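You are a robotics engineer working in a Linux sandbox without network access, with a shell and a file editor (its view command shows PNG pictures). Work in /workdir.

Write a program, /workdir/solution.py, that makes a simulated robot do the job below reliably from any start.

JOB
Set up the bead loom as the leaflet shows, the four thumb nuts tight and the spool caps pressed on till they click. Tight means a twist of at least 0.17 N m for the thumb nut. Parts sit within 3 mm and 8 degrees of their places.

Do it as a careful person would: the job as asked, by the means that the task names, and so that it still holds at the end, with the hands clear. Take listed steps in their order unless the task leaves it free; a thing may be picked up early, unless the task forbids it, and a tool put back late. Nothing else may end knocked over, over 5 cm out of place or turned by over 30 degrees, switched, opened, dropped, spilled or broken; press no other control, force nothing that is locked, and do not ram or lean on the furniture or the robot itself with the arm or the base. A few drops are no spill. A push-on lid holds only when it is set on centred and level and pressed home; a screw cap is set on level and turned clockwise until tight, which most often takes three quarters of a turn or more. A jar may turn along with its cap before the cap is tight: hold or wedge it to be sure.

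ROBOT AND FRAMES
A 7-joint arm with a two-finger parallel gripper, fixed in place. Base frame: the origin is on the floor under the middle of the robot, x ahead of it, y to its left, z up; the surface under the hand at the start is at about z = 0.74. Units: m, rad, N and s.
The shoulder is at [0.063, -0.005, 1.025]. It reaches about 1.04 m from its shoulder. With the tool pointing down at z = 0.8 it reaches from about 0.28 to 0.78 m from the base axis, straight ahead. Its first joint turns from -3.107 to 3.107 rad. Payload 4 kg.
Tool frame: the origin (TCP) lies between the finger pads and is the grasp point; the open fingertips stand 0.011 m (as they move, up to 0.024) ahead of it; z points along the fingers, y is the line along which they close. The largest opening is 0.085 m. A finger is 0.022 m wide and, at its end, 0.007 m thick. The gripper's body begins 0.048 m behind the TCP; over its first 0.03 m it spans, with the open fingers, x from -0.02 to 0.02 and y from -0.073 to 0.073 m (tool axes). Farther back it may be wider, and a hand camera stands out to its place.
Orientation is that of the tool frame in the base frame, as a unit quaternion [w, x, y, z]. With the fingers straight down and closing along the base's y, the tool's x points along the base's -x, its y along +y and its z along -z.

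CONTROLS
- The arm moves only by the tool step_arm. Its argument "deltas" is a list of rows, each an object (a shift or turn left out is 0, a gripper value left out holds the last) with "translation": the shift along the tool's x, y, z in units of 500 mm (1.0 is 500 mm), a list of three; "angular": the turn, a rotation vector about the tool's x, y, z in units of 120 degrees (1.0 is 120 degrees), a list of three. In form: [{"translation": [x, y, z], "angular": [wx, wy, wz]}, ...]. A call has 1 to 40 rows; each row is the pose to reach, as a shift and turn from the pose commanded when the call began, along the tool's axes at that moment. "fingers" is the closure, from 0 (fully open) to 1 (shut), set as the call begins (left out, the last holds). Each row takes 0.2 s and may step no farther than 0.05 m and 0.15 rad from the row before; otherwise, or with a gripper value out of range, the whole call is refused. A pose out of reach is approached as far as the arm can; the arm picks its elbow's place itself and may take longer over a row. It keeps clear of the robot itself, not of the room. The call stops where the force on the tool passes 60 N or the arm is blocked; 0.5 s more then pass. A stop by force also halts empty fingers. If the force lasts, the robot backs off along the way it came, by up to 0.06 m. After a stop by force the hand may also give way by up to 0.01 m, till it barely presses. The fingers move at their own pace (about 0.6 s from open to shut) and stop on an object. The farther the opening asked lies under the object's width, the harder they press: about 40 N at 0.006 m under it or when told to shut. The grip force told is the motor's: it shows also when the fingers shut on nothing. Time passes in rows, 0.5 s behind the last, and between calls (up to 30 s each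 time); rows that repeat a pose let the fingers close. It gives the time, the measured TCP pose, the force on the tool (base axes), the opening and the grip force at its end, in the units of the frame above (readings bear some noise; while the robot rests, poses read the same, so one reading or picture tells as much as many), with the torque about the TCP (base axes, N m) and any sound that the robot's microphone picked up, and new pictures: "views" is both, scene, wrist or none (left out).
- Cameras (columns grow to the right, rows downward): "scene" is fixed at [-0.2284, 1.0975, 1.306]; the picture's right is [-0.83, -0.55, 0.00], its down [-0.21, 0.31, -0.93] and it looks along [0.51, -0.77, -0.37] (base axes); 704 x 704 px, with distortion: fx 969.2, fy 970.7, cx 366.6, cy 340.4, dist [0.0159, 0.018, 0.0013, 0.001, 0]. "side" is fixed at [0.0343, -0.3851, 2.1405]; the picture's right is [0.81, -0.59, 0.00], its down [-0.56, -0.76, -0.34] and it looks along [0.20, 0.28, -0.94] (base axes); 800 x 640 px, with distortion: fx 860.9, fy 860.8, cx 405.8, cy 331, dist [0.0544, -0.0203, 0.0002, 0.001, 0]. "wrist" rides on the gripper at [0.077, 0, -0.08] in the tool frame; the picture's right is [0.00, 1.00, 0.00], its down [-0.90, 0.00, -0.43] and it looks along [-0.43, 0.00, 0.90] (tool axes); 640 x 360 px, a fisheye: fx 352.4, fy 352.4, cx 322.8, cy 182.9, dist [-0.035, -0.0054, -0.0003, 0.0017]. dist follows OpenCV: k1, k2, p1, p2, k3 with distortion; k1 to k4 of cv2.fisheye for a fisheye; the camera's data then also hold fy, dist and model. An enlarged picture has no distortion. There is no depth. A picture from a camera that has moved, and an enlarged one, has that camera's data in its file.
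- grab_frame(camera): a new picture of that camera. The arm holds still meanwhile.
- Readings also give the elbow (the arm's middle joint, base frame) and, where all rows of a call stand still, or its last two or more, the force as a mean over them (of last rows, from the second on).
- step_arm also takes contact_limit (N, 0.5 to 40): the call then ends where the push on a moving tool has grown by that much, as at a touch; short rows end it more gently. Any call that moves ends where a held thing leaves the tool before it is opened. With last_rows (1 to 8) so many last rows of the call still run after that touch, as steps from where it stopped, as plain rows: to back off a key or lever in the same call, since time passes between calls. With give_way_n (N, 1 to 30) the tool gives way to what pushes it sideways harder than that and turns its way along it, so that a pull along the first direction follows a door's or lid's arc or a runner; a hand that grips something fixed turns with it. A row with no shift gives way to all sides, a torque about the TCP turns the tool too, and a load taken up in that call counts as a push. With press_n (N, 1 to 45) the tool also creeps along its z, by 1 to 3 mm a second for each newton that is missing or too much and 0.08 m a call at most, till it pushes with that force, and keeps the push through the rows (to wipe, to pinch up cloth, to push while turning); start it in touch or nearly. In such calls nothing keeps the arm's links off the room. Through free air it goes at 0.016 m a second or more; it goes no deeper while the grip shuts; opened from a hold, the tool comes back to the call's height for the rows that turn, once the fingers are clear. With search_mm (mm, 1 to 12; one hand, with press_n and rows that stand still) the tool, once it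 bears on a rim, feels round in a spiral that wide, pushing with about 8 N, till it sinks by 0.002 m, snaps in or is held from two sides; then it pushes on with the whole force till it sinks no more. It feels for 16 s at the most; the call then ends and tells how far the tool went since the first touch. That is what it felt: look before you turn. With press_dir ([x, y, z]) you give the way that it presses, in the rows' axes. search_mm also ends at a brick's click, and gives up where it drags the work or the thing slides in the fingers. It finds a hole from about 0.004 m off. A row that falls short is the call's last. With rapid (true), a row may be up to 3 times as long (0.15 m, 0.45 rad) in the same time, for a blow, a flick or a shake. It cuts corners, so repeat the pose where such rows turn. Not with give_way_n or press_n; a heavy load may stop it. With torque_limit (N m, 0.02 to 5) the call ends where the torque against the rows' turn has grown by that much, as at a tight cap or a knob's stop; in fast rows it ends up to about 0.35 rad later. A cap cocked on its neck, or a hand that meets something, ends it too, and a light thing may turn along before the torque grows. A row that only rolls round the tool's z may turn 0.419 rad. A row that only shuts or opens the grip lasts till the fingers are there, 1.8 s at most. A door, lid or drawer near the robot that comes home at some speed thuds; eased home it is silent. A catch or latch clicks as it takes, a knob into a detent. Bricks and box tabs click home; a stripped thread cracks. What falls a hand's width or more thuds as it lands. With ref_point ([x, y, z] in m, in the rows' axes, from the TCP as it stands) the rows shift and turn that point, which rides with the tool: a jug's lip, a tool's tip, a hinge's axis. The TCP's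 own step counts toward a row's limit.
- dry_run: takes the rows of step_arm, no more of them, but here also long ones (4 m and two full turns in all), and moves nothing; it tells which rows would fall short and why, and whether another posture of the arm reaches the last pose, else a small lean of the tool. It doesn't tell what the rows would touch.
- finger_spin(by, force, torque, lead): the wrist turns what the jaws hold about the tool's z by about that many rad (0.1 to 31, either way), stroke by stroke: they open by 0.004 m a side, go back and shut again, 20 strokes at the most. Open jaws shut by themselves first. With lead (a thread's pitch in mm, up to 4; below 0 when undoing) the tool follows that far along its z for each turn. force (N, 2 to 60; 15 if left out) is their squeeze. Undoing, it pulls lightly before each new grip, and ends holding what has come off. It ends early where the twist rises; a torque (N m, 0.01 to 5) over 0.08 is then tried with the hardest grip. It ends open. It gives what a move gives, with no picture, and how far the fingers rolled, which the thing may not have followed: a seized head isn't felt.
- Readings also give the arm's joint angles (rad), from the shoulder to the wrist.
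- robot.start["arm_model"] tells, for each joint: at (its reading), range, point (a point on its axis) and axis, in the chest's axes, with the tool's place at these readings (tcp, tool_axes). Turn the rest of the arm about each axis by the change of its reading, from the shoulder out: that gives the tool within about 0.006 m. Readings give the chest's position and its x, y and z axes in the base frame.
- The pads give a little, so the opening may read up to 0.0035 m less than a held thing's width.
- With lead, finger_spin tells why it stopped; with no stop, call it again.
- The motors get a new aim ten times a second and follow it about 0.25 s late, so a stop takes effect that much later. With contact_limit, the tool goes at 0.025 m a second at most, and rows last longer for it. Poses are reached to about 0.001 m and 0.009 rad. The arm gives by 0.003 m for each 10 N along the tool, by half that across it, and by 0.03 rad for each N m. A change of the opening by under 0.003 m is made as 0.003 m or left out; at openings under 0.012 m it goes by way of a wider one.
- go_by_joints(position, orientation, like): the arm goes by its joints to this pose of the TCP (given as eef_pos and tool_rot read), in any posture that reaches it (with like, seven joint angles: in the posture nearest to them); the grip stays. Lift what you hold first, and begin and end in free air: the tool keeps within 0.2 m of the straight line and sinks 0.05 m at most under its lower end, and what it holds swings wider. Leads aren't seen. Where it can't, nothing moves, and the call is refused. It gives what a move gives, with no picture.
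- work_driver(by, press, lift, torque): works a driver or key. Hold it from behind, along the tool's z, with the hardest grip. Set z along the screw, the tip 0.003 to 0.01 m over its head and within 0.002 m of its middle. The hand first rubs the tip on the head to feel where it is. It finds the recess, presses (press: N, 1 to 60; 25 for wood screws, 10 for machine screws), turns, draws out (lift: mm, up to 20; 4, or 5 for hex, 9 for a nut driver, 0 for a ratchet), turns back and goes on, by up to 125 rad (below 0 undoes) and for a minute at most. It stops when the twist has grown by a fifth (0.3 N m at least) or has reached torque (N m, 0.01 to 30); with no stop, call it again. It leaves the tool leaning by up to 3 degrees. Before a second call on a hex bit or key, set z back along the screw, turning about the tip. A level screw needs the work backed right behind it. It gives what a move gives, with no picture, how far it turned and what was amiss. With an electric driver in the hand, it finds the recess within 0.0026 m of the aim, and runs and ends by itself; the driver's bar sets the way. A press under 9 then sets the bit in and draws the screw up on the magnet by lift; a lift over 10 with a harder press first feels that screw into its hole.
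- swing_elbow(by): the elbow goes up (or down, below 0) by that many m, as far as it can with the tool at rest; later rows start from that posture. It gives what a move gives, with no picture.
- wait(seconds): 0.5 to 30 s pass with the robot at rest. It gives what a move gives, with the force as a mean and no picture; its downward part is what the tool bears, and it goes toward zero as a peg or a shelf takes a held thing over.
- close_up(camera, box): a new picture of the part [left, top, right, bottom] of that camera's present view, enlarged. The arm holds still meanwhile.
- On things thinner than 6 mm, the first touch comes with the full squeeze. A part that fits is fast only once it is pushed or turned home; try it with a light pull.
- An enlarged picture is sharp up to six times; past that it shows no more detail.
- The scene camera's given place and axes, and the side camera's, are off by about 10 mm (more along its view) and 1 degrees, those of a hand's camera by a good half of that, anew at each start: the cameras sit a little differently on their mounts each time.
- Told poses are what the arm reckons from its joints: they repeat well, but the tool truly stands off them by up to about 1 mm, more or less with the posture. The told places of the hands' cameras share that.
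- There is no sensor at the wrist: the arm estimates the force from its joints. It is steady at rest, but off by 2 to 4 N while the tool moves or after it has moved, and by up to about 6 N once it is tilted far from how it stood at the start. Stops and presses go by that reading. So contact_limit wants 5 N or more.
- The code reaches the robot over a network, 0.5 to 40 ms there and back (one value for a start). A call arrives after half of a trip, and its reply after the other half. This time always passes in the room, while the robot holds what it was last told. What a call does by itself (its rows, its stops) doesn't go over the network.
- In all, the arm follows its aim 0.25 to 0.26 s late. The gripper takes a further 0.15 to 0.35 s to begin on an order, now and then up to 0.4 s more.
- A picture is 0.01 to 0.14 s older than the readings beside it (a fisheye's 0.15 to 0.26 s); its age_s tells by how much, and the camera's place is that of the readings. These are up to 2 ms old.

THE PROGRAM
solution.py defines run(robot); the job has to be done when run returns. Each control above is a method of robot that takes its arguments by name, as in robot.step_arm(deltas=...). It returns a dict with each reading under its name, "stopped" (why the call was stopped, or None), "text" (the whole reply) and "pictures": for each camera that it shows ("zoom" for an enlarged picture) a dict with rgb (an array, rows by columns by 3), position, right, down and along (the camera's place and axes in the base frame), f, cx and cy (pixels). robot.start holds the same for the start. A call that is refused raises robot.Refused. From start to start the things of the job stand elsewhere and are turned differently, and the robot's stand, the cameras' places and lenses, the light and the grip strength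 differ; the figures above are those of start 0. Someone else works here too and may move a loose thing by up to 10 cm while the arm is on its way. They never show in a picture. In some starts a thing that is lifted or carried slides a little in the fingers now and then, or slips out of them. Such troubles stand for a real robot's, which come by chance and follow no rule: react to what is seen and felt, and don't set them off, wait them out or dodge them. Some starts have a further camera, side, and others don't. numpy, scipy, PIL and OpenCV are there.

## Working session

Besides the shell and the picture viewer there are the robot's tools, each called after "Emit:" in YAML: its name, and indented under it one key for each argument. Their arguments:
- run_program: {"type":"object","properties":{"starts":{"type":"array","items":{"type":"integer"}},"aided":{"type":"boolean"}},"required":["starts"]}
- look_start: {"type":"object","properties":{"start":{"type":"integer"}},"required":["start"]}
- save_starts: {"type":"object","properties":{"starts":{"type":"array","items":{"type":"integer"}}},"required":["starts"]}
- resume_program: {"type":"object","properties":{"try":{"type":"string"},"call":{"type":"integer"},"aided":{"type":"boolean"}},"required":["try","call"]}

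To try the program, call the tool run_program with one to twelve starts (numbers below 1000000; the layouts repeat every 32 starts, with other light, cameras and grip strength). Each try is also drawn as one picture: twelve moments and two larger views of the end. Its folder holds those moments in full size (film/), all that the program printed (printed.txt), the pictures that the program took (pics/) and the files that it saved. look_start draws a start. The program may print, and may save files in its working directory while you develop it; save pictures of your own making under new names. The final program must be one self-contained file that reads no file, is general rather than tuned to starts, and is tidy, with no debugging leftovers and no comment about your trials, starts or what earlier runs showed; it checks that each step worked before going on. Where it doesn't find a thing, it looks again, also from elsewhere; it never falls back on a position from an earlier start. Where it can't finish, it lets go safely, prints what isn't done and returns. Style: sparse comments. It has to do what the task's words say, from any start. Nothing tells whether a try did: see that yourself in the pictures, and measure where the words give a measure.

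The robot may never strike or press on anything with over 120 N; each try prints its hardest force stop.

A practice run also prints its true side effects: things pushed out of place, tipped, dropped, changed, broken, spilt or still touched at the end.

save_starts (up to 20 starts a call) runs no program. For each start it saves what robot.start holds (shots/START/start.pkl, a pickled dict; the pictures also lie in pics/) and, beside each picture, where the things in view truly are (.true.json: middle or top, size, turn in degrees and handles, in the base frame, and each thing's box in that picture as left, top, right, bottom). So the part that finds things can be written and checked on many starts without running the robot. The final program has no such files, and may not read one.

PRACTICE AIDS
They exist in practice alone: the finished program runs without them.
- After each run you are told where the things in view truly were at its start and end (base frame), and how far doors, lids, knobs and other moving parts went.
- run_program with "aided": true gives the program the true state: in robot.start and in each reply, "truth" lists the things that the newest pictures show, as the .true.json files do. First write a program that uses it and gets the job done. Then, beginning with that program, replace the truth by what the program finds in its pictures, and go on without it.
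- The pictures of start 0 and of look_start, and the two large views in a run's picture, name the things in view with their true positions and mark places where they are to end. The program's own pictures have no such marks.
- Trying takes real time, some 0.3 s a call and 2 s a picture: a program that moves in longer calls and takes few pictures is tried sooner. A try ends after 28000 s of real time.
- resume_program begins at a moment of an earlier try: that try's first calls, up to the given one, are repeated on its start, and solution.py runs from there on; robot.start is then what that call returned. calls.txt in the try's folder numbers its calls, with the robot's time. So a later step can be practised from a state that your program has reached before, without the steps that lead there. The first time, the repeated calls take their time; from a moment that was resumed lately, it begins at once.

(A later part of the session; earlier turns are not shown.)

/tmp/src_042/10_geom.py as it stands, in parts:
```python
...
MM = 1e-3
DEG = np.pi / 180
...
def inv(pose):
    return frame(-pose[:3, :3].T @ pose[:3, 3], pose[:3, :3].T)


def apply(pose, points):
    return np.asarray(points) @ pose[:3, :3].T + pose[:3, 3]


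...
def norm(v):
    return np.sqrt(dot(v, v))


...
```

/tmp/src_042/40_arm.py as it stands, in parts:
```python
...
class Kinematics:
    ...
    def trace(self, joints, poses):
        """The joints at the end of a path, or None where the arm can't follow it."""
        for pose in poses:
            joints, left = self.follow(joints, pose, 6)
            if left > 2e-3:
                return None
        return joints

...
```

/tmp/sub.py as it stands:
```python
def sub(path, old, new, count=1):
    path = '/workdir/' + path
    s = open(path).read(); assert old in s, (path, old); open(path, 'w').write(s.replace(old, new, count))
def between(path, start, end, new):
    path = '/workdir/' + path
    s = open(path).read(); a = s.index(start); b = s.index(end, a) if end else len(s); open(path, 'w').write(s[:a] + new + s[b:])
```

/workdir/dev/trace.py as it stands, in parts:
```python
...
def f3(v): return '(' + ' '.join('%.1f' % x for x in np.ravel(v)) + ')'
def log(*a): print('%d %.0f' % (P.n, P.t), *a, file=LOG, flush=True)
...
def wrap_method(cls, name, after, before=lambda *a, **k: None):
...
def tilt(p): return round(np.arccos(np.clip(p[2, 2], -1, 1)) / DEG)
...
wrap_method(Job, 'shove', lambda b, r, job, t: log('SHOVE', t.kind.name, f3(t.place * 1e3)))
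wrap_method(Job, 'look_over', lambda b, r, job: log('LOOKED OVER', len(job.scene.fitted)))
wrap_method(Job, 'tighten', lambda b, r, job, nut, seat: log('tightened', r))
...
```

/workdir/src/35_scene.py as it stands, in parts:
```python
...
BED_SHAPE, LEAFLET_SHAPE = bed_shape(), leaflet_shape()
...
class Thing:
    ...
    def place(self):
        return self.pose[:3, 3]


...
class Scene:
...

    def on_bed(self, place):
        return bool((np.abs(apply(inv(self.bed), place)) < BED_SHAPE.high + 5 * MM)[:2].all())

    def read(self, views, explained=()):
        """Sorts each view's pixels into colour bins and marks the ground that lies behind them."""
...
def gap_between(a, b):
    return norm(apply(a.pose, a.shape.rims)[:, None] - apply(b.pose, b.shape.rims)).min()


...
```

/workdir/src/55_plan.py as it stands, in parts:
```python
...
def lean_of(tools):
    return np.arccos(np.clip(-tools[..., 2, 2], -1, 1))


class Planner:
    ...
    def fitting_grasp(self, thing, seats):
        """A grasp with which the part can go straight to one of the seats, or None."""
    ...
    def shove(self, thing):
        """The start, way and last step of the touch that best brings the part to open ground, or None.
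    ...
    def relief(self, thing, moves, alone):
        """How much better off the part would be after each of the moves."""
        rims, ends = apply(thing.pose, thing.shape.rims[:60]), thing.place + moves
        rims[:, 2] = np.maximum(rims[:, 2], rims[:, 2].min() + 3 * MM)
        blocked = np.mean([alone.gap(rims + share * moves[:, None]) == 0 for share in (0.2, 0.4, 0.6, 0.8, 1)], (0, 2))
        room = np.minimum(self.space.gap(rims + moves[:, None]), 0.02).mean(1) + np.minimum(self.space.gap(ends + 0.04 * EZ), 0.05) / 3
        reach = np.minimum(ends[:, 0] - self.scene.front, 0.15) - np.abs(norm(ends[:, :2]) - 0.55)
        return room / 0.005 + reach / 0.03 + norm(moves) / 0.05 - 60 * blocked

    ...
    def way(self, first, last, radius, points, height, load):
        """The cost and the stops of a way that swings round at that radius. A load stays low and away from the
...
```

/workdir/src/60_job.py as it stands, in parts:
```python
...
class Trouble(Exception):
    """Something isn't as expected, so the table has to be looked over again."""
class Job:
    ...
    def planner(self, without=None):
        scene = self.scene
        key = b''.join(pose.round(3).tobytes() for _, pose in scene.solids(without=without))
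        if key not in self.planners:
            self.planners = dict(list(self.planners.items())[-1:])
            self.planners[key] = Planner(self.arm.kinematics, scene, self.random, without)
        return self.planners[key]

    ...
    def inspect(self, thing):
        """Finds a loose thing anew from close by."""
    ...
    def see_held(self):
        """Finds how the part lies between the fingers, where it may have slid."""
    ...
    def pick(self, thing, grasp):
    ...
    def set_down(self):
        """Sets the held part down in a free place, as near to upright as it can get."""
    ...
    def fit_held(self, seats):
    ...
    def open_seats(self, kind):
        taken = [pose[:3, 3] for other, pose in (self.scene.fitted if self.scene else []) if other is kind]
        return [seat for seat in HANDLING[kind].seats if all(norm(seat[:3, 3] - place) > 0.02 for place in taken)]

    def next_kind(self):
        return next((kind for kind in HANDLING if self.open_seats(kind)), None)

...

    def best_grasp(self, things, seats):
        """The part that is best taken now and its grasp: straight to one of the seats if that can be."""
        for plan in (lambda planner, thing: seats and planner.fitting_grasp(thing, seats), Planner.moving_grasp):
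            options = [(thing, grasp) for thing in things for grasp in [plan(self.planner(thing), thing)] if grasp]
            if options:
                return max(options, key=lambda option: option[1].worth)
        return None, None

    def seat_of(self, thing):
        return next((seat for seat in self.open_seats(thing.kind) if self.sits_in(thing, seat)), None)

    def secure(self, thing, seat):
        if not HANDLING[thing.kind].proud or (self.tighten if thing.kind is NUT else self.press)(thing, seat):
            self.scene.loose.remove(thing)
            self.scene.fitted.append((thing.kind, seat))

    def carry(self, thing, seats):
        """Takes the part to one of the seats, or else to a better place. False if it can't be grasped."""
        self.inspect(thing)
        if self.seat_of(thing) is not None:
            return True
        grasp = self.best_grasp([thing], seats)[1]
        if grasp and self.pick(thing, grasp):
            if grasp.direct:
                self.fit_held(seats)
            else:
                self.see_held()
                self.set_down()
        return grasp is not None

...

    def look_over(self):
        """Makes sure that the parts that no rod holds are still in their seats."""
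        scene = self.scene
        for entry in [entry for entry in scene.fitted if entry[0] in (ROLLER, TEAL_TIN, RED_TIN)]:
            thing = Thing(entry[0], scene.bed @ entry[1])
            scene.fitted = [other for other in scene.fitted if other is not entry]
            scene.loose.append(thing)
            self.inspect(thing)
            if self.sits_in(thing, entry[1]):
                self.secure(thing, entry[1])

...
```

```bash
cd /workdir; python3 - <<'E'
exec(open('/workdir/dev/sub.py').read())
P='src/55_plan.py'; J='src/60_job.py'
sub(P,"norm(moves) / 0.05 - 60 * blocked","norm(moves) / 0.03 - 30 * blocked")
sub('src/35_scene.py','''    def on_bed(self, place):
        return bool((np.abs(apply(inv(self.bed), place)) < BED_SHAPE.high + 5 * MM)[:2].all())''','''    def on_bed(self, place, margin=5 * MM):
        return bool((np.abs(apply(inv(self.bed), place)) < BED_SHAPE.high + margin)[:2].all())''')
between(J,'    def best_grasp(self, things, seats):','    def seat_of(self','''    def best_grasp(self, things):
        """The part that is best taken now and its grasp: straight to a seat, if its turn has come and that can be."""
        kind = self.next_kind()
        for plan in (lambda planner, thing: thing.kind is kind and planner.fitting_grasp(thing, self.open_seats(kind)), Planner.moving_grasp):
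            options = [(thing, grasp) for thing in things for grasp in [plan(self.planner(thing), thing)] if grasp]
            if options:
                return max(options, key=lambda option: option[1].worth)
        return None, None

''')
between(J,'    def carry(self, thing, seats):','    def look_over(self','''    def carry(self, thing):
        """Takes the part to a seat, or else to a better place. False if it can't be grasped."""
        self.inspect(thing)
        if self.seat_of(thing) is not None:
            return True
        grasp = self.best_grasp([thing])[1]
        if grasp and self.pick(thing, grasp):
            if grasp.direct:
                self.fit_held(self.open_seats(thing.kind))
            else:
                self.see_held()
                self.set_down()
        return grasp is not None

    def advance(self, kind):
        """Brings one part of that kind a step nearer to being fitted, or takes what hinders that out of the way.
        Parts on or by the bed go first, before they are walled in."""
        scene = self.scene
        things = [thing for thing in scene.loose if thing.kind is kind]
        for thing in things:
            if self.seat_of(thing) is not None:
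                return self.secure(thing, self.seat_of(thing))
        if not things:
            raise Trouble(f'no {kind.name} is in sight')
        movable = [thing for thing in scene.loose if self.seat_of(thing) is None]
        wanted = ([thing for thing in movable if scene.on_bed(thing.place)]
                  or [thing for thing in things if scene.on_bed(thing.place, 0.035)] or things)
        thing = self.best_grasp(wanted)[0] or wanted[self.random.integers(len(wanted))]
        if not self.carry(thing):
            near = [other for other in movable if other is not thing and gap_between(thing, other) < 0.03]
            neighbour = self.best_grasp(near)[0]
            if neighbour:
                self.carry(neighbour)
            else:
                self.shove(thing)

''')
sub('dev/trace.py',"wrap_method(Job, 'look_over'","""wrap_method(Planner, 'shove', lambda b, r, pl, t: r and log('shove plan', 'drag' if r[2][2] else 'push', f3(apply(inv(pl.scene.bed), t.place) * 1e3), 'way', f3(r[1] * 1e3), 'lean %.0f' % (lean_of(r[0]) / DEG)))
plain_hunt = hunt
def hunt(scene, kind, views, without=None):
    r = plain_hunt(scene, kind, views, without)
    log('HUNT', kind.name, len(views), without and '%.2f' % without.support, r and f3(r.place * 1e3) + ' tilt %d sup %.2f' % (tilt(r.pose), r.support)); return r
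wrap_method(Job, 'look_over'""")
E
sed -i 's/XX\\|SHOVE/XX\\|HUNT\\|shove plan/' dev/errs.sh; cat dev/errs.sh | tail -1
./build.sh dev/trace.py dev/chaos.py; du -sh runs; df -h /workdir | tail -1
```

```text
grep -h "XX\|HUNT\|shove plan\|pick False\|slide False\|SEAT.*False\|   short\|Traceback\|heard: [^s]\|60 N\|blocked" $d/log.txt | cut -c1-${2:-130} | head -${3:-14}; done
2583 solution.py
12G	runs
/dev/vda        252G   14G   68G  17% /
```

Emit:
run_program:
  starts: [85,86,87,88,89,90,91,92]

```text
start 85: the program ran to its end; ended at 2498 s after 1564 calls; force stops 0; side effects: none; picture: runs/044_start85/film.png
truly, at the start (base frame, m): loom bed middle [0.541, -0.057, 0.791], turned -7.0 degrees; loom cheek middle [0.667, 0.4, 0.77], turned 1.0 degrees; loom cheek middle [0.681, 0.314, 0.779], turned 168.0 degrees; loom cheek middle [0.608, 0.341, 0.779], turned -150.0 degrees; loom cheek middle [0.69, 0.27, 0.779], turned -166.0 degrees; warp roller middle [0.547, 0.284, 0.76], turned 180.0 degrees; spring bridge middle [0.665, -0.335, 0.757], turned -180.0 degrees; black thread spool middle [0.406, -0.308, 0.765], turned 90.0 degrees; teal seed bead tin middle [0.386, 0.184, 0.756], turned -102.0 degrees; warp roller middle [0.493, 0.285, 0.76], turned 180.0 degrees; spring bridge middle [0.543, -0.2, 0.748], turned -77.0 degrees; white thread spool middle [0.473, -0.439, 0.765], turned 135.0 degrees; red seed bead tin middle [0.442, 0.293, 0.76], turned -104.0 degrees; thumb nut middle [0.507, -0.316, 0.757], turned -152.0 degrees; thumb nut middle [0.553, -0.291, 0.757], turned 10.0 degrees; thumb nut middle [0.547, -0.376, 0.757], turned 152.0 degrees
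truly, at the end (base frame, m): 
Looking again: the roller slipped out of the fingers.
Looking again: the bridge slipped out of the fingers.
Looking again: the bridge slipped out of the fingers.
Looking again: the bridge slipped out of the fingers.
Looking again: the bridge is not clear to see in the fingers.
Looking again: the bridge slipped out of the fingers.
Looking again: the bridge slipped out of the fingers.
Looking again: the bridge slipped out of the fingers.
Looking again: the bridge slipped out of the fingers.
Looking again: the bridge slipped out of the fingers.
Looking again: the bridge slipped out of the fingers.
Looking again: the bridge slipped out of the fingers.
Looking again: the bridge slipped out of the fingers.
Looking again: the bridge slipped out of the fingers.
Looking again: the bridge slipped out of the fingers.
Not done: 1 x bridge, 4 x thumb nut, 1 x black spool, 1 x white spool, 2 x spool cap, 1 x teal tin, 1 x red tin.

start 86: the program ran to its end; ended at 3326 s after 2183 calls; force stops 0; side effects: none; picture: runs/044_start86/film.png
truly, at the start (base frame, m): loom bed middle [0.515, 0.037, 0.791], turned -96.0 degrees; loom cheek middle [0.487, 0.474, 0.748], turned -59.0 degrees; loom cheek middle [0.635, 0.163, 0.77], turned 83.0 degrees; loom cheek middle [0.5, 0.374, 0.779], turned -120.0 degrees; loom cheek middle [0.607, 0.332, 0.77], turned 82.0 degrees; warp roller middle [0.429, 0.34, 0.76], turned 176.0 degrees; spring bridge middle [0.54, -0.374, 0.757], turned 165.0 degrees; black thread spool middle [0.353, -0.342, 0.765], turned -86.0 degrees; teal seed bead tin middle [0.308, 0.455, 0.758], turned -179.0 degrees; warp roller middle [0.376, 0.344, 0.76], turned 176.0 degrees; spring bridge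 middle [0.509, -0.216, 0.757], turned -176.0 degrees; white thread spool middle [0.385, -0.154, 0.753], turned -178.0 degrees; red seed bead tin middle [0.319, 0.324, 0.76], turned 148.0 degrees; thumb nut middle [0.454, -0.202, 0.757], turned 90.0 degrees; thumb nut middle [0.454, -0.257, 0.757], turned 90.0 degrees; thumb nut middle [0.442, -0.302, 0.757], turned 173.0 degrees
truly, at the end (base frame, m): loom bed middle [0.457, 0.056, 0.791], turned -111.0 degrees; loom cheek middle [0.365, -0.043, 0.789], turned -111.0 degrees; loom cheek middle [0.549, 0.154, 0.789], turned 68.0 degrees; loom cheek middle [0.457, -0.078, 0.789], turned -111.0 degrees; loom cheek middle [0.456, 0.191, 0.789], turned 69.0 degrees; warp roller middle [0.508, 0.183, 0.807], turned 68.0 degrees; spring bridge middle [0.499, 0.162, 0.827], turned -112.0 degrees; black thread spool middle [0.509, 0.074, 0.78], turned -16.0 degrees; teal seed bead tin middle [0.438, 0.103, 0.77], turned 120.0 degrees; warp roller middle [0.407, -0.071, 0.807], turned 69.0 degrees; spring bridge middle [0.415, -0.052, 0.827], turned -111.0 degrees; white thread spool middle [0.483, 0.007, 0.78], turned 157.0 degrees; red seed bead tin middle [0.41, 0.035, 0.77], turned 121.0 degrees; thumb nut middle [0.368, -0.033, 0.845], turned 116.0 degrees; thumb nut middle [0.546, 0.145, 0.845], turned 125.0 degrees; thumb nut middle [0.453, 0.181, 0.845], turned -105.0 degrees
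Looking again: the cheek slipped out of the fingers.
Looking again: the cheek slipped out of the fingers.
Looking again: the cheek slipped out of the fingers.
Looking again: the cheek slipped out of the fingers.
Looking again: the cheek slipped out of the fingers.
Looking again: the cheek slipped out of the fingers.
Looking again: there is no free place.
Looking again: the cheek slipped out of the fingers.
Looking again: the thumb nut slipped out of the fingers.
Looking again: the thumb nut slipped out of the fingers.
Looking again: the thumb nut slipped out of the fingers.
Looking again: the thumb nut slipped out of the fingers.
Looking again: the thumb nut slipped out of the fingers.
The loom is set up.

start 87: the program ran to its end; ended at 2398 s after 1561 calls; force stops 0; side effects: none; picture: runs/044_start87/film.png
truly, at the start (base frame, m): loom bed middle [0.562, 0.03, 0.791], turned -91.0 degrees; loom cheek middle [0.545, 0.484, 0.749], turned 160.0 degrees; loom cheek middle [0.551, 0.365, 0.779], turned 24.0 degrees; loom cheek middle [0.471, 0.482, 0.748], turned 166.0 degrees; loom cheek middle [0.662, 0.295, 0.77], turned -90.0 degrees; warp roller middle [0.447, 0.34, 0.76], turned -180.0 degrees; spring bridge middle [0.305, -0.296, 0.757], turned -86.0 degrees; black thread spool middle [0.586, -0.28, 0.765], turned -91.0 degrees; teal seed bead tin middle [0.338, 0.446, 0.758], turned -97.0 degrees; warp roller middle [0.393, 0.34, 0.76], turned -180.0 degrees; spring bridge middle [0.514, -0.296, 0.757], turned 178.0 degrees; white thread spool middle [0.398, -0.253, 0.765], turned 88.0 degrees; red seed bead tin middle [0.309, 0.286, 0.76], turned -60.0 degrees; thumb nut middle [0.459, -0.323, 0.757], turned -146.0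 degrees; thumb nut middle [0.412, -0.15, 0.748], turned -116.0 degrees; thumb nut middle [0.403, -0.122, 0.748], turned 25.0 degrees
truly, at the end (base frame, m): loom bed middle [0.562, 0.03, 0.791], turned -91.0 degrees; loom cheek middle [0.614, 0.153, 0.789], turned 88.0 degrees; loom cheek middle [0.514, 0.155, 0.789], turned 89.0 degrees; loom cheek middle [0.61, -0.097, 0.789], turned -91.0 degrees; loom cheek middle [0.509, -0.095, 0.789], turned -91.0 degrees; warp roller middle [0.189, 0.099, 0.057], turned -172.0 degrees; spring bridge middle [0.305, -0.296, 0.757], turned -86.0 degrees; black thread spool middle [0.586, -0.28, 0.765], turned -91.0 degrees; teal seed bead tin middle [0.337, 0.448, 0.757], turned -100.0 degrees; warp roller middle [0.558, -0.108, 0.807], turned 89.0 degrees; spring bridge middle [0.514, -0.296, 0.757], turned 178.0 degrees; white thread spool middle [0.398, -0.253, 0.765], turned 88.0 degrees; red seed bead tin middle [0.308, 0.286, 0.76], turned -60.0 degrees; thumb nut middle [0.459, -0.323, 0.757], turned -146.0 degrees; thumb nut middle [0.412, -0.15, 0.748], turned -116.0 degrees; thumb nut middle [0.403, -0.122, 0.748], turned 25.0 degrees
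Looking again: the cheek slipped out of the fingers.
Looking again: the roller slipped out of the fingers.
Looking again: the roller slipped out of the fingers.
Looking again: the roller slipped out of the fingers.
Looking again: no roller is in sight.
Looking again: no roller is in sight.
Looking again: no roller is in sight.
Looking again: no roller is in sight.
Looking again: no roller is in sight.
Looking again: no roller is in sight.
Looking again: no roller is in sight.
Looking again: no roller is in sight.
Looking again: no roller is in sight.
Looking again: no roller is in sight.
Looking again: no roller is in sight.
Looking again: no roller is in sight.
Looking again: no roller is in sight.
Looking again: no roller is in sight.
Looking again: no roller is in sight.
Not done: 1 x roller, 2 x bridge, 4 x thumb nut, 1 x black spool, 1 x white spool, 2 x spool cap, 1 x teal tin, 1 x red tin.

start 88: the program ran to its end; ended at 2055 s after 1365 calls; force stops 0; side effects: none; picture: runs/044_start88/film.png
truly, at the start (base frame, m): loom bed middle [0.404, -0.058, 0.791], turned -155.0 degrees; loom cheek middle [0.441, 0.286, 0.779], turned -87.0 degrees; loom cheek middle [0.499, 0.289, 0.779], turned 93.0 degrees; loom cheek middle [0.356, 0.333, 0.779], turned 146.0 degrees; loom cheek middle [0.517, 0.163, 0.779], turned -11.0 degrees; warp roller middle [0.422, 0.165, 0.76], turned -9.0 degrees; spring bridge middle [0.535, -0.384, 0.757], turned -173.0 degrees; black thread spool middle [0.326, -0.482, 0.765], turned 34.0 degrees; teal seed bead tin middle [0.25, 0.194, 0.76], turned 173.0 degrees; warp roller middle [0.33, 0.235, 0.76], turned -177.0 degrees; spring bridge middle [0.456, -0.384, 0.757], turned -133.0 degrees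; white thread spool middle [0.289, -0.281, 0.753], turned 10.0 degrees; red seed bead tin middle [0.268, 0.319, 0.76], turned -115.0 degrees; thumb nut middle [0.459, -0.3, 0.757], turned 20.0 degrees; thumb nut middle [0.371, -0.393, 0.757], turned 15.0 degrees; thumb nut middle [0.464, -0.243, 0.748], turned -21.0 degrees
truly, at the end (base frame, m): loom bed middle [0.404, -0.058, 0.791], turned -155.0 degrees; loom cheek middle [0.27, -0.065, 0.789], turned -155.0 degrees; loom cheek middle [0.539, -0.05, 0.789], turned 25.0 degrees; loom cheek middle [0.312, -0.157, 0.789], turned -155.0 degrees; loom cheek middle [0.496, 0.04, 0.789], turned 25.0 degrees; warp roller middle [0.28, -0.116, 0.807], turned 25.0 degrees; spring bridge middle [0.508, -0.009, 0.827], turned -155.0 degrees; black thread spool middle [0.326, -0.482, 0.765], turned 34.0 degrees; teal seed bead tin middle [0.25, 0.194, 0.76], turned 173.0 degrees; warp roller middle [0.528, 0.001, 0.807], turned 25.0 degrees; spring bridge middle [0.299, -0.106, 0.827], turned -155.0 degrees; white thread spool middle [0.289, -0.281, 0.753], turned 10.0 degrees; red seed bead tin middle [0.268, 0.319, 0.76], turned -115.0 degrees; thumb nut middle [0.459, -0.3, 0.757], turned 20.0 degrees; thumb nut middle [0.371, -0.393, 0.757], turned 15.0 degrees; thumb nut middle [0.464, -0.243, 0.748], turned -21.0 degrees
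Looking again: the cheek slipped out of the fingers.
Looking again: the bridge slipped out of the fingers.
Looking again: the bridge is not clear to see in the fingers.
Looking again: the bridge is not clear to see in the fingers.
Looking again: the bridge slipped out of the fingers.
Looking again: the bridge is not clear to see in the fingers.
Looking again: the bridge is not clear to see in the fingers.
Looking again: the bridge is not clear to see in the fingers.
Looking again: the bridge slipped out of the fingers.
Looking again: the bridge slipped out of the fingers.
Looking again: the bridge is not clear to see in the fingers.
Looking again: the bridge slipped out of the fingers.
Looking again: the bridge slipped out of the fingers.
Looking again: the bridge slipped out of the fingers.
Not done: 1 x bridge, 4 x thumb nut, 1 x black spool, 1 x white spool, 2 x spool cap, 1 x teal tin, 1 x red tin.

start 89: the program ran to its end; ended at 4209 s after 2645 calls; force stops 0; side effects: none; picture: runs/044_start89/film.png
truly, at the start (base frame, m): loom bed middle [0.443, -0.018, 0.791], turned -179.0 degrees; loom cheek middle [0.276, 0.154, 0.748], turned 117.0 degrees; loom cheek middle [0.538, 0.338, 0.779], turned -94.0 degrees; loom cheek middle [0.316, 0.382, 0.779], turned -92.0 degrees; loom cheek middle [0.594, 0.154, 0.77], turned 143.0 degrees; warp roller middle [0.447, 0.29, 0.76], turned 180.0 degrees; spring bridge middle [0.59, -0.407, 0.757], turned 133.0 degrees; black thread spool middle [0.314, -0.42, 0.765], turned -163.0 degrees; teal seed bead tin middle [0.453, 0.402, 0.756], turned 5.0 degrees; warp roller middle [0.393, 0.29, 0.76], turned 180.0 degrees; spring bridge middle [0.511, -0.335, 0.757], turned 180.0 degrees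; white thread spool middle [0.395, -0.262, 0.765], turned -161.0 degrees; red seed bead tin middle [0.344, 0.303, 0.76], turned -70.0 degrees; thumb nut middle [0.466, -0.185, 0.748], turned 49.0 degrees; thumb nut middle [0.519, -0.215, 0.751], turned 110.0 degrees; thumb nut middle [0.456, -0.353, 0.757], turned 102.0 degrees
truly, at the end (base frame, m): loom bed middle [0.443, -0.018, 0.791], turned -179.0 degrees; loom cheek middle [0.317, 0.031, 0.789], turned -180.0 degrees; loom cheek middle [0.567, 0.034, 0.789], turned 1.0 degrees; loom cheek middle [0.318, -0.069, 0.789], turned -180.0 degrees; loom cheek middle [0.568, -0.067, 0.789], turned 0.0 degrees; warp roller middle [0.58, -0.016, 0.807], turned 0.0 degrees; spring bridge middle [0.67, -0.175, 0.749], turned 154.0 degrees; black thread spool middle [0.308, -0.417, 0.765], turned -164.0 degrees; teal seed bead tin middle [0.453, 0.402, 0.756], turned 5.0 degrees; warp roller middle [0.305, -0.019, 0.807], turned -180.0 degrees; spring bridge middle [0.327, -0.02, 0.827], turned -180.0 degrees; white thread spool middle [0.392, -0.26, 0.765], turned -162.0 degrees; red seed bead tin middle [0.343, 0.303, 0.76], turned -70.0 degrees; thumb nut middle [0.466, -0.185, 0.748], turned 49.0 degrees; thumb nut middle [0.519, -0.215, 0.751], turned 110.0 degrees; thumb nut middle [0.452, -0.352, 0.757], turned 101.0 degrees
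Looking again: the cheek slipped out of the fingers.
Looking again: the cheek slipped out of the fingers.
Looking again: the cheek slipped out of the fingers.
Looking again: the cheek slipped out of the fingers.
Looking again: the cheek slipped out of the fingers.
Looking again: the cheek slipped out of the fingers.
Looking again: the cheek slipped out of the fingers.
Looking again: the cheek slipped out of the fingers.
Looking again: the cheek slipped out of the fingers.
Looking again: the cheek slipped out of the fingers.
Looking again: the roller slipped out of the fingers.
Looking again: the roller slipped out of the fingers.
Looking again: the bridge is not clear to see in the fingers.
Looking again: the bridge is not clear to see in the fingers.
Looking again: the bridge is not clear to see in the fingers.
Looking again: the bridge is not clear to see in the fingers.
Looking again: the bridge is not clear to see in the fingers.
Looking again: the bridge is not clear to see in the fingers.
Looking again: the bridge is not clear to see in the fingers.
Looking again: the bridge is not clear to see in the fingers.
Looking again: the bridge is not clear to see in the fingers.
Looking again: the bridge is not clear to see in the fingers.
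Looking again: the bridge is not clear to see in the fingers.
Looking again: the bridge is not clear to see in the fingers.
Looking again: the bridge is not clear to see in the fingers.
Looking again: the bridge is not clear to see in the fingers.
Not done: 1 x bridge, 4 x thumb nut, 1 x black spool, 1 x white spool, 2 x spool cap, 1 x teal tin, 1 x red tin.

start 90: the program ran to its end; ended at 3295 s after 2181 calls; force stops 0; side effects: none; picture: runs/044_start90/film.png
truly, at the start (base frame, m): loom bed middle [0.589, -0.076, 0.791], turned 90.0 degrees; loom cheek middle [0.598, 0.327, 0.779], turned -120.0 degrees; loom cheek middle [0.777, 0.295, 0.77], turned 105.0 degrees; loom cheek middle [0.409, 0.258, 0.779], turned 167.0 degrees; loom cheek middle [0.758, 0.184, 0.77], turned -106.0 degrees; warp roller middle [0.547, 0.24, 0.76], turned -180.0 degrees; spring bridge middle [0.687, -0.452, 0.757], turned -54.0 degrees; black thread spool middle [0.41, -0.451, 0.765], turned 2.0 degrees; teal seed bead tin middle [0.389, 0.141, 0.757], turned 111.0 degrees; warp roller middle [0.493, 0.24, 0.76], turned -180.0 degrees; spring bridge middle [0.611, -0.385, 0.757], turned 180.0 degrees; white thread spool middle [0.365, -0.335, 0.753], turned 91.0 degrees; red seed bead tin middle [0.423, 0.336, 0.76], turned -138.0 degrees; thumb nut middle [0.541, -0.343, 0.757], turned -143.0 degrees; thumb nut middle [0.628, -0.272, 0.752], turned -155.0 degrees; thumb nut middle [0.507, -0.414, 0.757], turned -67.0 degrees
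truly, at the end (base frame, m): loom bed middle [0.59, -0.076, 0.791], turned 90.0 degrees; loom cheek middle [0.64, -0.201, 0.789], turned -90.0 degrees; loom cheek middle [0.54, -0.202, 0.789], turned -90.0 degrees; loom cheek middle [0.639, 0.049, 0.789], turned 90.0 degrees; loom cheek middle [0.539, 0.048, 0.789], turned 90.0 degrees; warp roller middle [0.591, -0.213, 0.807], turned 90.0 degrees; spring bridge middle [0.591, -0.191, 0.827], turned -90.0 degrees; black thread spool middle [0.548, -0.113, 0.78], turned 17.0 degrees; teal seed bead tin middle [0.626, -0.113, 0.77], turned 64.0 degrees; warp roller middle [0.589, 0.061, 0.807], turned -90.0 degrees; spring bridge middle [0.589, 0.038, 0.827], turned -90.0 degrees; white thread spool middle [0.547, -0.04, 0.78], turned 118.0 degrees; red seed bead tin middle [0.626, -0.041, 0.77], turned 137.0 degrees; thumb nut middle [0.64, -0.191, 0.845], turned -128.0 degrees; thumb nut middle [0.54, -0.191, 0.845], turned -30.0 degrees; thumb nut middle [0.639, 0.039, 0.845], turned 163.0 degrees
Looking again: the cheek slipped out of the fingers.
Looking again: the cheek slipped out of the fingers.
Looking again: the cheek slipped out of the fingers.
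Looking again: the cheek slipped out of the fingers.
Looking again: the roller slipped out of the fingers.
Looking again: the roller slipped out of the fingers.
Looking again: the roller slipped out of the fingers.
Looking again: the roller slipped out of the fingers.
Looking again: the roller slipped out of the fingers.
Looking again: the roller is not where it was.
Looking again: the thumb nut slipped out of the fingers.
Looking again: the thumb nut slipped out of the fingers.
Looking again: the thumb nut slipped out of the fingers.
Looking again: the thumb nut slipped out of the fingers.
Looking again: the thumb nut slipped out of the fingers.
Looking again: the white spool slipped out of the fingers.
The loom is set up.

start 91: the program ran to its end; ended at 2583 s after 1810 calls; force stops 0; side effects: none; picture: runs/044_start91/film.png
truly, at the start (base frame, m): loom bed middle [0.554, 0.163, 0.791], turned -176.0 degrees; loom cheek middle [0.631, 0.465, 0.779], turned -35.0 degrees; loom cheek middle [0.829, 0.46, 0.77], turned 151.0 degrees; loom cheek middle [0.675, 0.526, 0.779], turned 46.0 degrees; loom cheek middle [0.679, 0.303, 0.77], turned 109.0 degrees; warp roller middle [0.547, 0.44, 0.76], turned -180.0 degrees; spring bridge middle [0.693, -0.253, 0.757], turned 136.0 degrees; black thread spool middle [0.41, -0.247, 0.765], turned 146.0 degrees; teal seed bead tin middle [0.39, 0.502, 0.757], turned 170.0 degrees; warp roller middle [0.493, 0.44, 0.76], turned -180.0 degrees; spring bridge middle [0.611, -0.185, 0.757], turned -180.0 degrees; white thread spool middle [0.469, -0.141, 0.765], turned -130.0 degrees; red seed bead tin middle [0.512, 0.534, 0.76], turned 179.0 degrees; thumb nut middle [0.597, -0.013,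 0.748], turned -16.0 degrees; thumb nut middle [0.501, -0.227, 0.757], turned 84.0 degrees; thumb nut middle [0.617, -0.097, 0.757], turned 2.0 degrees
truly, at the end (base frame, m): loom bed middle [0.555, 0.163, 0.791], turned -176.0 degrees; loom cheek middle [0.677, 0.222, 0.789], turned 4.0 degrees; loom cheek middle [0.427, 0.206, 0.789], turned -176.0 degrees; loom cheek middle [0.433, 0.105, 0.789], turned -176.0 degrees; loom cheek middle [0.683, 0.122, 0.789], turned 4.0 degrees; warp roller middle [0.417, 0.154, 0.807], turned -176.0 degrees; spring bridge middle [0.67, 0.17, 0.827], turned -176.0 degrees; black thread spool middle [0.594, 0.124, 0.78], turned -167.0 degrees; teal seed bead tin middle [0.59, 0.201, 0.77], turned 14.0 degrees; warp roller middle [0.692, 0.172, 0.807], turned -176.0 degrees; spring bridge middle [0.441, 0.157, 0.827], turned 4.0 degrees; white thread spool middle [0.522, 0.119, 0.78], turned -91.0 degrees; red seed bead tin middle [0.518, 0.197, 0.77], turned 151.0 degrees; thumb nut middle [0.666, 0.221, 0.845], turned -38.0 degrees; thumb nut middle [0.673, 0.121, 0.845], turned 109.0 degrees; thumb nut middle [0.437, 0.206, 0.845], turned 43.0 degrees
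Looking again: the cheek slipped out of the fingers.
Looking again: the cheek slipped out of the fingers.
Looking again: the roller slipped out of the fingers.
Looking again: the roller slipped out of the fingers.
Looking again: the roller slipped out of the fingers.
Looking again: the roller slipped out of the fingers.
Looking again: the roller slipped out of the fingers.
Looking again: the thumb nut slipped out of the fingers.
Looking again: the thumb nut slipped out of the fingers.
Looking again: the thumb nut slipped out of the fingers.
Looking again: the thumb nut slipped out of the fingers.
Looking again: the spool cap slipped out of the fingers.
Looking again: the teal tin slipped out of the fingers.
The loom is set up.

start 92: the program ran to its end; ended at 1175 s after 721 calls; force stops 0; side effects: none; picture: runs/044_start92/film.png
truly, at the start (base frame, m): loom bed middle [0.433, 0.035, 0.791], turned 178.0 degrees; loom cheek middle [0.374, 0.445, 0.779], turned -7.0 degrees; loom cheek middle [0.595, 0.185, 0.77], turned 36.0 degrees; loom cheek middle [0.52, 0.398, 0.779], turned 131.0 degrees; loom cheek middle [0.635, 0.277, 0.77], turned -172.0 degrees; warp roller middle [0.447, 0.353, 0.76], turned -179.0 degrees; spring bridge middle [0.583, -0.338, 0.757], turned 37.0 degrees; black thread spool middle [0.305, -0.321, 0.765], turned 169.0 degrees; teal seed bead tin middle [0.289, 0.291, 0.757], turned -30.0 degrees; warp roller middle [0.393, 0.352, 0.76], turned -179.0 degrees; spring bridge middle [0.511, -0.285, 0.757], turned -180.0 degrees; white thread spool middle [0.348, -0.197, 0.765], turned -179.0 degrees; red seed bead tin middle [0.374, 0.242, 0.757], turned -95.0 degrees; thumb nut middle [0.499, -0.13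, 0.748], turned 75.0 degrees; thumb nut middle [0.472, -0.245, 0.757], turned -162.0 degrees; thumb nut middle [0.454, -0.312, 0.757], turned 90.0 degrees
truly, at the end (base frame, m): loom bed middle [0.433, 0.035, 0.791], turned 178.0 degrees; loom cheek middle [0.556, -0.019, 0.789], turned -2.0 degrees; loom cheek middle [0.617, -0.302, 0.754], turned -88.0 degrees; loom cheek middle [0.654, -0.244, 0.77], turned -24.0 degrees; loom cheek middle [0.31, 0.089, 0.789], turned 178.0 degrees; warp roller middle [0.449, 0.354, 0.761], turned -174.0 degrees; spring bridge middle [0.584, -0.34, 0.757], turned 94.0 degrees; black thread spool middle [0.305, -0.321, 0.765], turned 169.0 degrees; teal seed bead tin middle [0.289, 0.291, 0.757], turned -30.0 degrees; warp roller middle [0.393, 0.352, 0.76], turned -179.0 degrees; spring bridge middle [0.511, -0.287, 0.757], turned -179.0 degrees; white thread spool middle [0.348, -0.197, 0.765], turned -179.0 degrees; red seed bead tin middle [0.374, 0.242, 0.757], turned -95.0 degrees; thumb nut middle [0.499, -0.131, 0.748], turned 77.0 degrees; thumb nut middle [0.472, -0.245, 0.757], turned -162.0 degrees; thumb nut middle [0.454, -0.312, 0.757], turned 90.0 degrees
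Looking again: the cheek slipped out of the fingers.
Looking again: the cheek slipped out of the fingers.
Looking again: the cheek slipped out of the fingers.
Looking again: the cheek slipped out of the fingers.
Looking again: the cheek slipped out of the fingers.
Looking again: the cheek is not where it was.
Looking again: there is no free place.
Looking again: there is no free place.
Looking again: there is no free place.
Looking again: there is no free place.
Looking again: there is no free place.
Looking again: there is no free place.
Looking again: there is no free place.
Looking again: there is no free place.
Looking again: there is no free place.
Looking again: there is no free place.
Looking again: there is no free place.
Looking again: there is no free place.
Looking again: there is no free place.
Looking again: there is no free place.
Looking again: there is no free place.
Looking again: there is no free place.
Looking again: there is no free place.
Looking again: there is no free place.
Looking again: there is no free place.
Looking again: there is no free place.
Looking again: there is no free place.
Looking again: there is no free place.
Looking again: there is no free place.
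Looking again: there is no free place.
Looking again: there is no free place.
Looking again: there is no free place.
Looking again: there is no free place.
Looking again: there is no free place.
Looking again: there is no free place.
Looking again: there is no free place.
Ending: there is no free place.
Not done: 2 x cheek, 2 x roller, 2 x bridge, 4 x thumb nut, 1 x black spool, 1 x white spool, 2 x spool cap, 1 x teal tin, 1 x red tin.
```

```bash
cd /workdir; grep -n "bridge" runs/044_start89/log.txt | head -1; awk '$1>1450' runs/044_start89/log.txt | grep -v "unconfirmed\| bed (" | head -42 | cut -c1-170
```

```text
51:299 436 HUNT bridge 36 None (510.1 -335.8 754.1) tilt 3 sup 0.81
1452 2386 pick True lean 2 fit w 22.0/22.0 F 31.0 q3 -0.38
1457 2393 held (0.2 -0.2 0.4)(0.0 0.3 -0.2) sup 0.69
1462 2405    ! step_arm stopped in row 10: the force on the tool changed by as much as was asked F [0.3, -1.1, 2.3] w 0.022
1464 2406 held (-2.2 0.1 3.6)(-0.0 1.3 0.2) sup 0.63
1464 2406 slide True off (-2.6 -0.0 2.9)(0.0 1.2 0.1) F (-0.4 1.7 -0.9)
1471 2417 confirm roller sup 0.62 col -0.02
1471 2417 inspect roller (305.1 -19.0 806.7) tilt 90 moved (-0.5 2.5 2.2) sup 0.62 SEAT (0.0 -0.4 -0.8) True
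1471 2417 -- done roller 5
1471 2417 -- done roller 6
1475 2423 inspect bridge (506.7 -339.2 754.5) tilt 1 moved (-0.2 0.3 -0.2) sup 0.88 
1481 2434 pick True lean 1 fit w 18.0/18.0 F 31.4 q3 0.31
1486 2440 held (-0.2 -0.2 -0.2)(-0.0 0.0 -0.2) sup 0.80
1495 2451 held (0.0 -0.0 0.2)(-0.0 -0.1 0.1) sup 0.79
1495 2451 slide True off (0.8 -0.1 1.2)(-0.1 -0.1 0.2) F (-0.2 1.6 6.7)
1501 2460 confirm bridge sup 0.79 col -0.01
1501 2460 inspect bridge (326.6 -19.5 824.9) tilt 1 moved (-0.7 -0.1 0.7) sup 0.79 SEAT (0.7 0.6 -0.7) True
1501 2460 -- done bridge 6
1501 2460 -- done bridge 7
1505 2468 inspect bridge (483.4 -449.9 749.0) tilt 90 moved (-0.0 0.9 0.2) sup 0.75 
1509 2473 inspect thumb nut (389.4 -423.9 756.9) tilt 3 moved (0.3 0.4 0.1) sup 0.78 
1515 2482 pick True lean 2 down w 24.8/25.8 F 27.9 q3 0.37
1517 2483 held (-0.2 -0.1 0.1)(-0.0 -0.6 0.0) sup 0.83
1522 2492 set down (451.6 -530.4 748.1) tilt 0 lean 0
1522 2492 -- done bridge 7
1526 2497 inspect bridge (483.3 -450.4 748.3) tilt 87 moved (-0.1 -0.6 -0.7) sup 0.70 
1526 2497 shove plan push (-37.1 432.9 7.1) way (-81.3 -14.2 0.0) lean 28
1532 2518 SHOVE bridge (417.9 -462.1 748.3)
1532 2518 -- done bridge 7
1536 2524 HUNT bridge 2 0.70 (455.6 -448.1 749.8) tilt 99 sup 0.61
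1536 2524 inspect bridge (455.6 -448.1 749.8) tilt 99 moved (37.8 14.0 1.5) sup 0.61 
1543 2540 pick True lean 9 down w 16.4/16.0 F 32.1 q3 0.57
1545 2541 XX see_held Trouble('the bridge is not clear to see in the fingers')
1552 2567 set down (672.7 -188.9 750.1) tilt 90 lean 0
1554 2572    short (-3.9 0.4 -4.9)(-0.3 -0.1 0.1) (0.7 0.5 -0.7 1.2 0.3 1.6 1.3)
1559 2579 unwind (1.1 0.4 0.0 1.2 -0.0 1.6 1.6)
1616 2633 HUNT black spool 36 None (392.4 -260.9 764.5) tilt 2 sup 0.60
1621 2669 inspect bridge (675.4 -185.3 749.3) tilt 90 moved (0.1 0.1 0.9) sup 0.69 
1627 2677 pick True lean 2 down w 16.1/16.0 F 22.5 q3 -0.10
1629 2678 XX see_held Trouble('the bridge is not clear to see in the fingers')
1635 2693 set down (665.5 -165.9 749.4) tilt 90 lean 2
1698 2771 inspect bridge (665.9 -168.6 748.3) tilt 89 moved (0.2 -0.1 -0.4) sup 0.69 
1704 2781 pick True lean 4 down w 16.1/16.0 F 20.8 q3 0.18
```

```bash
cd /workdir; grep -v "unconfirmed\| bed (" runs/044_start85/log.txt | sed -n '/done roller 6/,$p' | head -70 | cut -c1-160
```

```text
339 555 -- done roller 6
343 561 inspect bridge (665.4 -334.2 754.4) tilt 0 moved (-0.7 -0.4 -0.8) sup 0.82 
349 570 pick True lean 0 fit w 18.0/18.0 F 17.2 q3 0.09
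350 575 XX DROP bridge 18 53 (679.7 -222.5 776.0)
352 579 XX slip at (690.1 -195.6 812.6) front 342
352 579 XX watch_hold Trouble('the bridge slipped out of the fingers')
359 593 unwind (1.1 0.4 0.0 1.2 -0.0 1.6 1.6)
416 648 HUNT red tin 36 0.49 (441.6 294.0 760.0) tilt 5 sup 0.50
420 682 inspect bridge (544.4 -200.2 745.4) tilt 1 moved (-0.2 -0.7 -0.3) sup 0.78 
426 692 pick True lean 1 fit w 18.0/18.0 F 16.7 q3 0.13
426 692 XX DROP bridge 0 22 (543.1 -200.5 770.9)
428 696 XX slip at (535.4 -154.8 814.7) front 342
428 696 XX watch_hold Trouble('the bridge slipped out of the fingers')
494 792 inspect bridge (531.8 -177.3 744.7) tilt 1 moved (-0.2 -1.0 -1.4) sup 0.84 
500 802 pick True lean 1 fit w 18.0/18.0 F 16.8 q3 0.39
501 803 XX DROP bridge 5 20 (540.7 -138.0 791.5)
503 807 XX slip at (549.7 -99.0 818.0) front 342
503 807 XX watch_hold Trouble('the bridge slipped out of the fingers')
565 874 HUNT bridge 36 0.50 (554.4 -148.6 767.8) tilt 93 sup 0.67
569 908 inspect bridge (554.3 -149.0 767.5) tilt 93 moved (-0.1 -0.4 -0.3) sup 0.75 
576 923 pick True lean 10 down w 16.0/16.0 F 20.6 q3 0.49
578 924 XX see_held Trouble('the bridge is not clear to see in the fingers')
581 944 XX DROP bridge 65 68 (662.2 87.2 779.8)
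583 948 XX slip at (630.2 94.2 794.1) front 342
583 948 XX watch_hold Trouble('the bridge slipped out of the fingers')
645 1012 HUNT bridge 36 None (637.4 77.9 749.2) tilt 145 sup 0.64
650 1048 inspect bridge (685.7 -204.8 746.1) tilt 0 moved (-0.5 -0.6 0.1) sup 0.70 
656 1058 pick True lean 0 fit w 18.0/18.0 F 17.3 q3 0.35
661 1067 held (-0.7 0.4 0.3)(0.1 -0.7 0.1) sup 0.73
670 1079 held (-0.0 0.2 0.3)(0.0 0.2 -0.1) sup 0.82
670 1079 slide True off (0.0 0.4 0.7)(0.0 0.1 0.3) F (-1.1 -0.6 6.4)
676 1086 confirm bridge sup 0.66 col -0.01
676 1086 inspect bridge (430.2 -42.3 825.0) tilt 0 moved (0.1 0.5 1.0) sup 0.66 SEAT (0.5 0.4 -0.2) True
676 1086 -- done bridge 6
676 1086 -- done bridge 7
680 1093 inspect bridge (637.3 77.3 749.4) tilt 142 moved (-0.1 -0.7 0.2) sup 0.83 
680 1093 shove plan push (76.6 144.0 8.9) way (-86.9 15.2 0.0) lean 13
685 1109 SHOVE bridge (568.8 89.7 749.4)
685 1109 -- done bridge 7
689 1114 HUNT bridge 2 0.83 (596.9 57.8 745.5) tilt 93 sup 0.58
689 1114 inspect bridge (596.9 57.8 745.5) tilt 93 moved (28.1 -31.9 -3.9) sup 0.58 
697 1134 pick False lean 3 down w 28.1/16.0 F 0.0 q3 -0.41
697 1134 -- done bridge 7
701 1139 confirm bridge sup 0.50 col 0.28
701 1139 HUNT bridge 2 0.58 (597.2 58.4 747.7) tilt 170 sup 0.58
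701 1139 inspect bridge (597.2 58.4 747.7) tilt 170 moved (0.2 0.6 2.3) sup 0.58 
708 1161 pick False lean 10 down w 29.9/18.0 F 0.0 q3 -0.51
708 1161 -- done bridge 7
712 1166 confirm bridge sup 0.48 col 0.37
712 1166 HUNT bridge 2 0.58 (603.4 54.9 749.8) tilt 146 sup 0.62
712 1166 inspect bridge (597.2 58.5 748.6) tilt 162 moved (0.0 0.1 0.9) sup 0.59 
719 1184 pick True lean 18 down w 18.9/18.0 F 19.6 q3 0.07
721 1185 held (0.2 0.3 -4.3)(0.1 -0.2 0.2) sup 0.66
722 1191 XX DROP bridge 10 33 (611.8 64.1 786.4)
724 1195 XX slip at (622.1 68.2 816.8) front 342
724 1195 XX watch_hold Trouble('the bridge slipped out of the fingers')
789 1287 confirm bridge sup 0.46 col 0.37
789 1287 HUNT bridge 2 0.53 (612.1 63.0 750.5) tilt 177 sup 0.64
789 1287 inspect bridge (612.1 63.0 750.5) tilt 177 moved (-0.8 -1.0 4.6) sup 0.64 
796 1310 pick True lean 5 down w 18.4/18.0 F 17.4 q3 0.19
798 1311 held (-1.2 0.3 0.4)(0.0 0.2 -0.1) sup 0.86
799 1314 XX DROP bridge 12 15 (631.2 92.3 777.5)
801 1318 XX slip at (621.6 101.6 792.9) front 342
801 1318 XX watch_hold Trouble('the bridge slipped out of the fingers')
867 1411 inspect bridge (599.4 115.3 745.1) tilt 1 moved (0.1 -0.5 -0.5) sup 0.87 
873 1419 pick True lean 1 fit w 18.0/18.0 F 17.4 q3 -0.17
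874 1421 XX DROP bridge 4 12 (618.6 50.1 815.0)
876 1425 XX slip at (632.3 -37.0 870.1) front 342
876 1425 XX watch_hold Trouble('the bridge slipped out of the fingers')
883 1436 unwind (1.1 0.5 -0.0 1.0 0.0 1.6 1.6)
```

```bash
cd /workdir; grep -v "unconfirmed\| bed (" runs/044_start92/log.txt | awk '$1>560' | head -24 | cut -c1-170; echo; grep -v "unconfirmed" runs/044_start86/log.txt | grep -B14 -A12 "no free place" | cut -c1-190
```

```text
564 888 inspect cheek (544.9 340.3 778.0) tilt 0 moved (-0.7 -0.2 -0.9) sup 0.80 
570 896 pick True lean 0 fit w 15.9/16.0 F 32.5 q3 -0.22
575 906 held (0.2 -0.1 -0.2)(-0.3 -0.5 -0.1) sup 0.81
584 919 held (-0.3 -0.1 0.2)(0.1 0.2 -0.1) sup 0.85
584 919 slide True off (-0.1 0.3 1.5)(0.2 0.3 0.2) F (-2.1 -0.6 1.2)
590 927 confirm cheek sup 0.71 col -0.22
590 927 inspect cheek (309.8 89.2 789.2) tilt 0 moved (-0.2 0.1 1.1) sup 0.71 SEAT (-0.3 -0.3 -0.1) True
590 927 -- done cheek 1
590 927 -- done cheek 2
594 937 inspect cheek (524.6 171.8 747.9) tilt 90 moved (-0.1 0.3 0.6) sup 0.82 
600 949 pick True lean 41 down w 51.9/52.0 F 26.7 q3 0.17
602 950 held (-0.6 -0.1 0.0)(0.2 0.0 -0.3) sup 0.86
603 958 XX DROP cheek 34 37 (560.7 311.3 804.3)
607 963    ! step_arm stopped in row 2: the force on the tool changed by as much as was asked F [-0.2, 0.2, 0.3] w 0.0519
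611 978    ! step_arm stopped in row 2: the force on the tool changed by as much as was asked F [0.6, 0.4, 0.9] w 0.0519
612 979    noroute (0.8 1.0 0.1 1.2 -2.7 -1.6 0.5) (0.6 1.0 0.0 1.4 -1.1 1.0 2.2) (411.8 542.9 802.7)
612 979    noroute (0.8 1.0 0.1 1.2 -2.7 -1.6 0.5) (0.6 1.0 0.0 1.6 -1.3 0.9 2.3) (401.5 529.9 802.7)
612 979    noroute (0.8 1.0 0.1 1.2 -2.7 -1.6 0.5) (0.6 0.9 0.0 1.6 -1.4 0.8 2.4) (400.2 529.4 802.7)
615 991    ! step_arm stopped in row 3: the force on the tool changed by as much as was asked F [0.1, -0.8, -0.1] w 0.0519
617 998    short (126.0 592.8 51.7)(7.6 1.2 95.3) (0.7 0.7 0.2 1.8 -2.1 -0.6 1.1)
621 1008    ! step_arm stopped in row 3: the force on the tool changed by as much as was asked F [1.3, 2.3, 0.6] w 0.0519
622 1009 XX set_down Trouble('there is no free place')
625 1014 XX DROP cheek 8 10 (417.9 -546.9 800.4)
629 1020    ! step_arm stopped in row 3: the force on the tool changed by as much as was asked F [0.8, 1.4, 0.8] w 0.0519

906 1411 XX DROP cheek 24 27 (573.2 404.4 780.4)
908 1415 XX slip at (532.3 373.1 797.4) front 240
908 1415 XX watch_hold Trouble('the cheek slipped out of the fingers')
967 1474 bed (-0.2 0.0 -0.4)(-0.1 0.0 -0.0) sup 0.73
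967 1474 HUNT teal tin 36 0.43 (306.6 454.2 758.0) tilt 32 sup 0.64
967 1474 survey n 15 fix (-1.9 -3.4 -3.8)(0.5 -0.8 -0.0) bed (514.3 36.6 740.6)
972 1511 inspect cheek (558.0 390.2 757.3) tilt 90 moved (0.4 0.1 0.9) sup 0.75 
978 1522 pick True lean 48 down w 52.0/52.0 F 33.6 q3 0.55
980 1524 held (0.2 -0.2 0.4)(-0.0 -0.9 0.1) sup 0.96
981 1532 XX DROP cheek 34 37 (575.0 371.5 804.3)
985 1537    ! step_arm stopped in row 3: the force on the tool changed by as much as was asked F [-1.4, -1.0, -0.9] w 0.0524
989 1552    ! step_arm stopped in row 3: the force on the tool changed by as much as was asked F [0.5, -0.3, 1.8] w 0.0524
992 1562    ! step_arm stopped in row 2: the force on the tool changed by as much as was asked F [-1.0, -1.6, 2.0] w 0.0524
996 1574    ! step_arm stopped in row 3: the force on the tool changed by as much as was asked F [-1.2, -0.5, 1.2] w 0.052
997 1575 XX set_down Trouble('there is no free place')
1000 1580 XX DROP cheek 11 17 (421.7 -568.1 800.8)
1003 1586    short (0.3 -1.3 5.9)(-0.7 -0.7 0.0) (-1.1 0.8 0.1 1.9 1.1 -0.4 2.4)
1005 1588    short (0.5 -1.6 5.6)(-0.3 -0.3 0.1) (-1.1 0.8 0.1 1.8 1.1 -0.4 2.4)
1006 1589 XX DROP cheek 0 1 (365.1 -587.1 800.9)
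1007 1590    short (-2.0 3.3 -11.5)(0.8 0.8 -0.4) (-1.1 0.8 0.1 1.8 1.1 -0.4 2.4)
1010 1595    ! step_arm stopped in row 5: the force on the tool changed by as much as was asked F [-2.4, -1.2, 1.1] w 0.0528
1013 1612 XX DROP cheek 74 77 (382.3 -275.0 804.2)
1017 1618    ! step_arm stopped in row 2: the force on the tool changed by as much as was asked F [-1.0, -2.8, -0.7] w 0.0524
1021 1638    short (3.4 -1.9 8.6)(-1.1 -0.2 -0.2) (0.4 0.7 -0.1 2.2 1.0 0.9 0.2)
1022 1639 XX DROP cheek 0 1 (360.0 -71.1 804.0)
1024 1643 XX slip at (360.7 -50.2 805.7) front 240
1024 1643 XX watch_hold Trouble('the cheek slipped out of the fingers')
```

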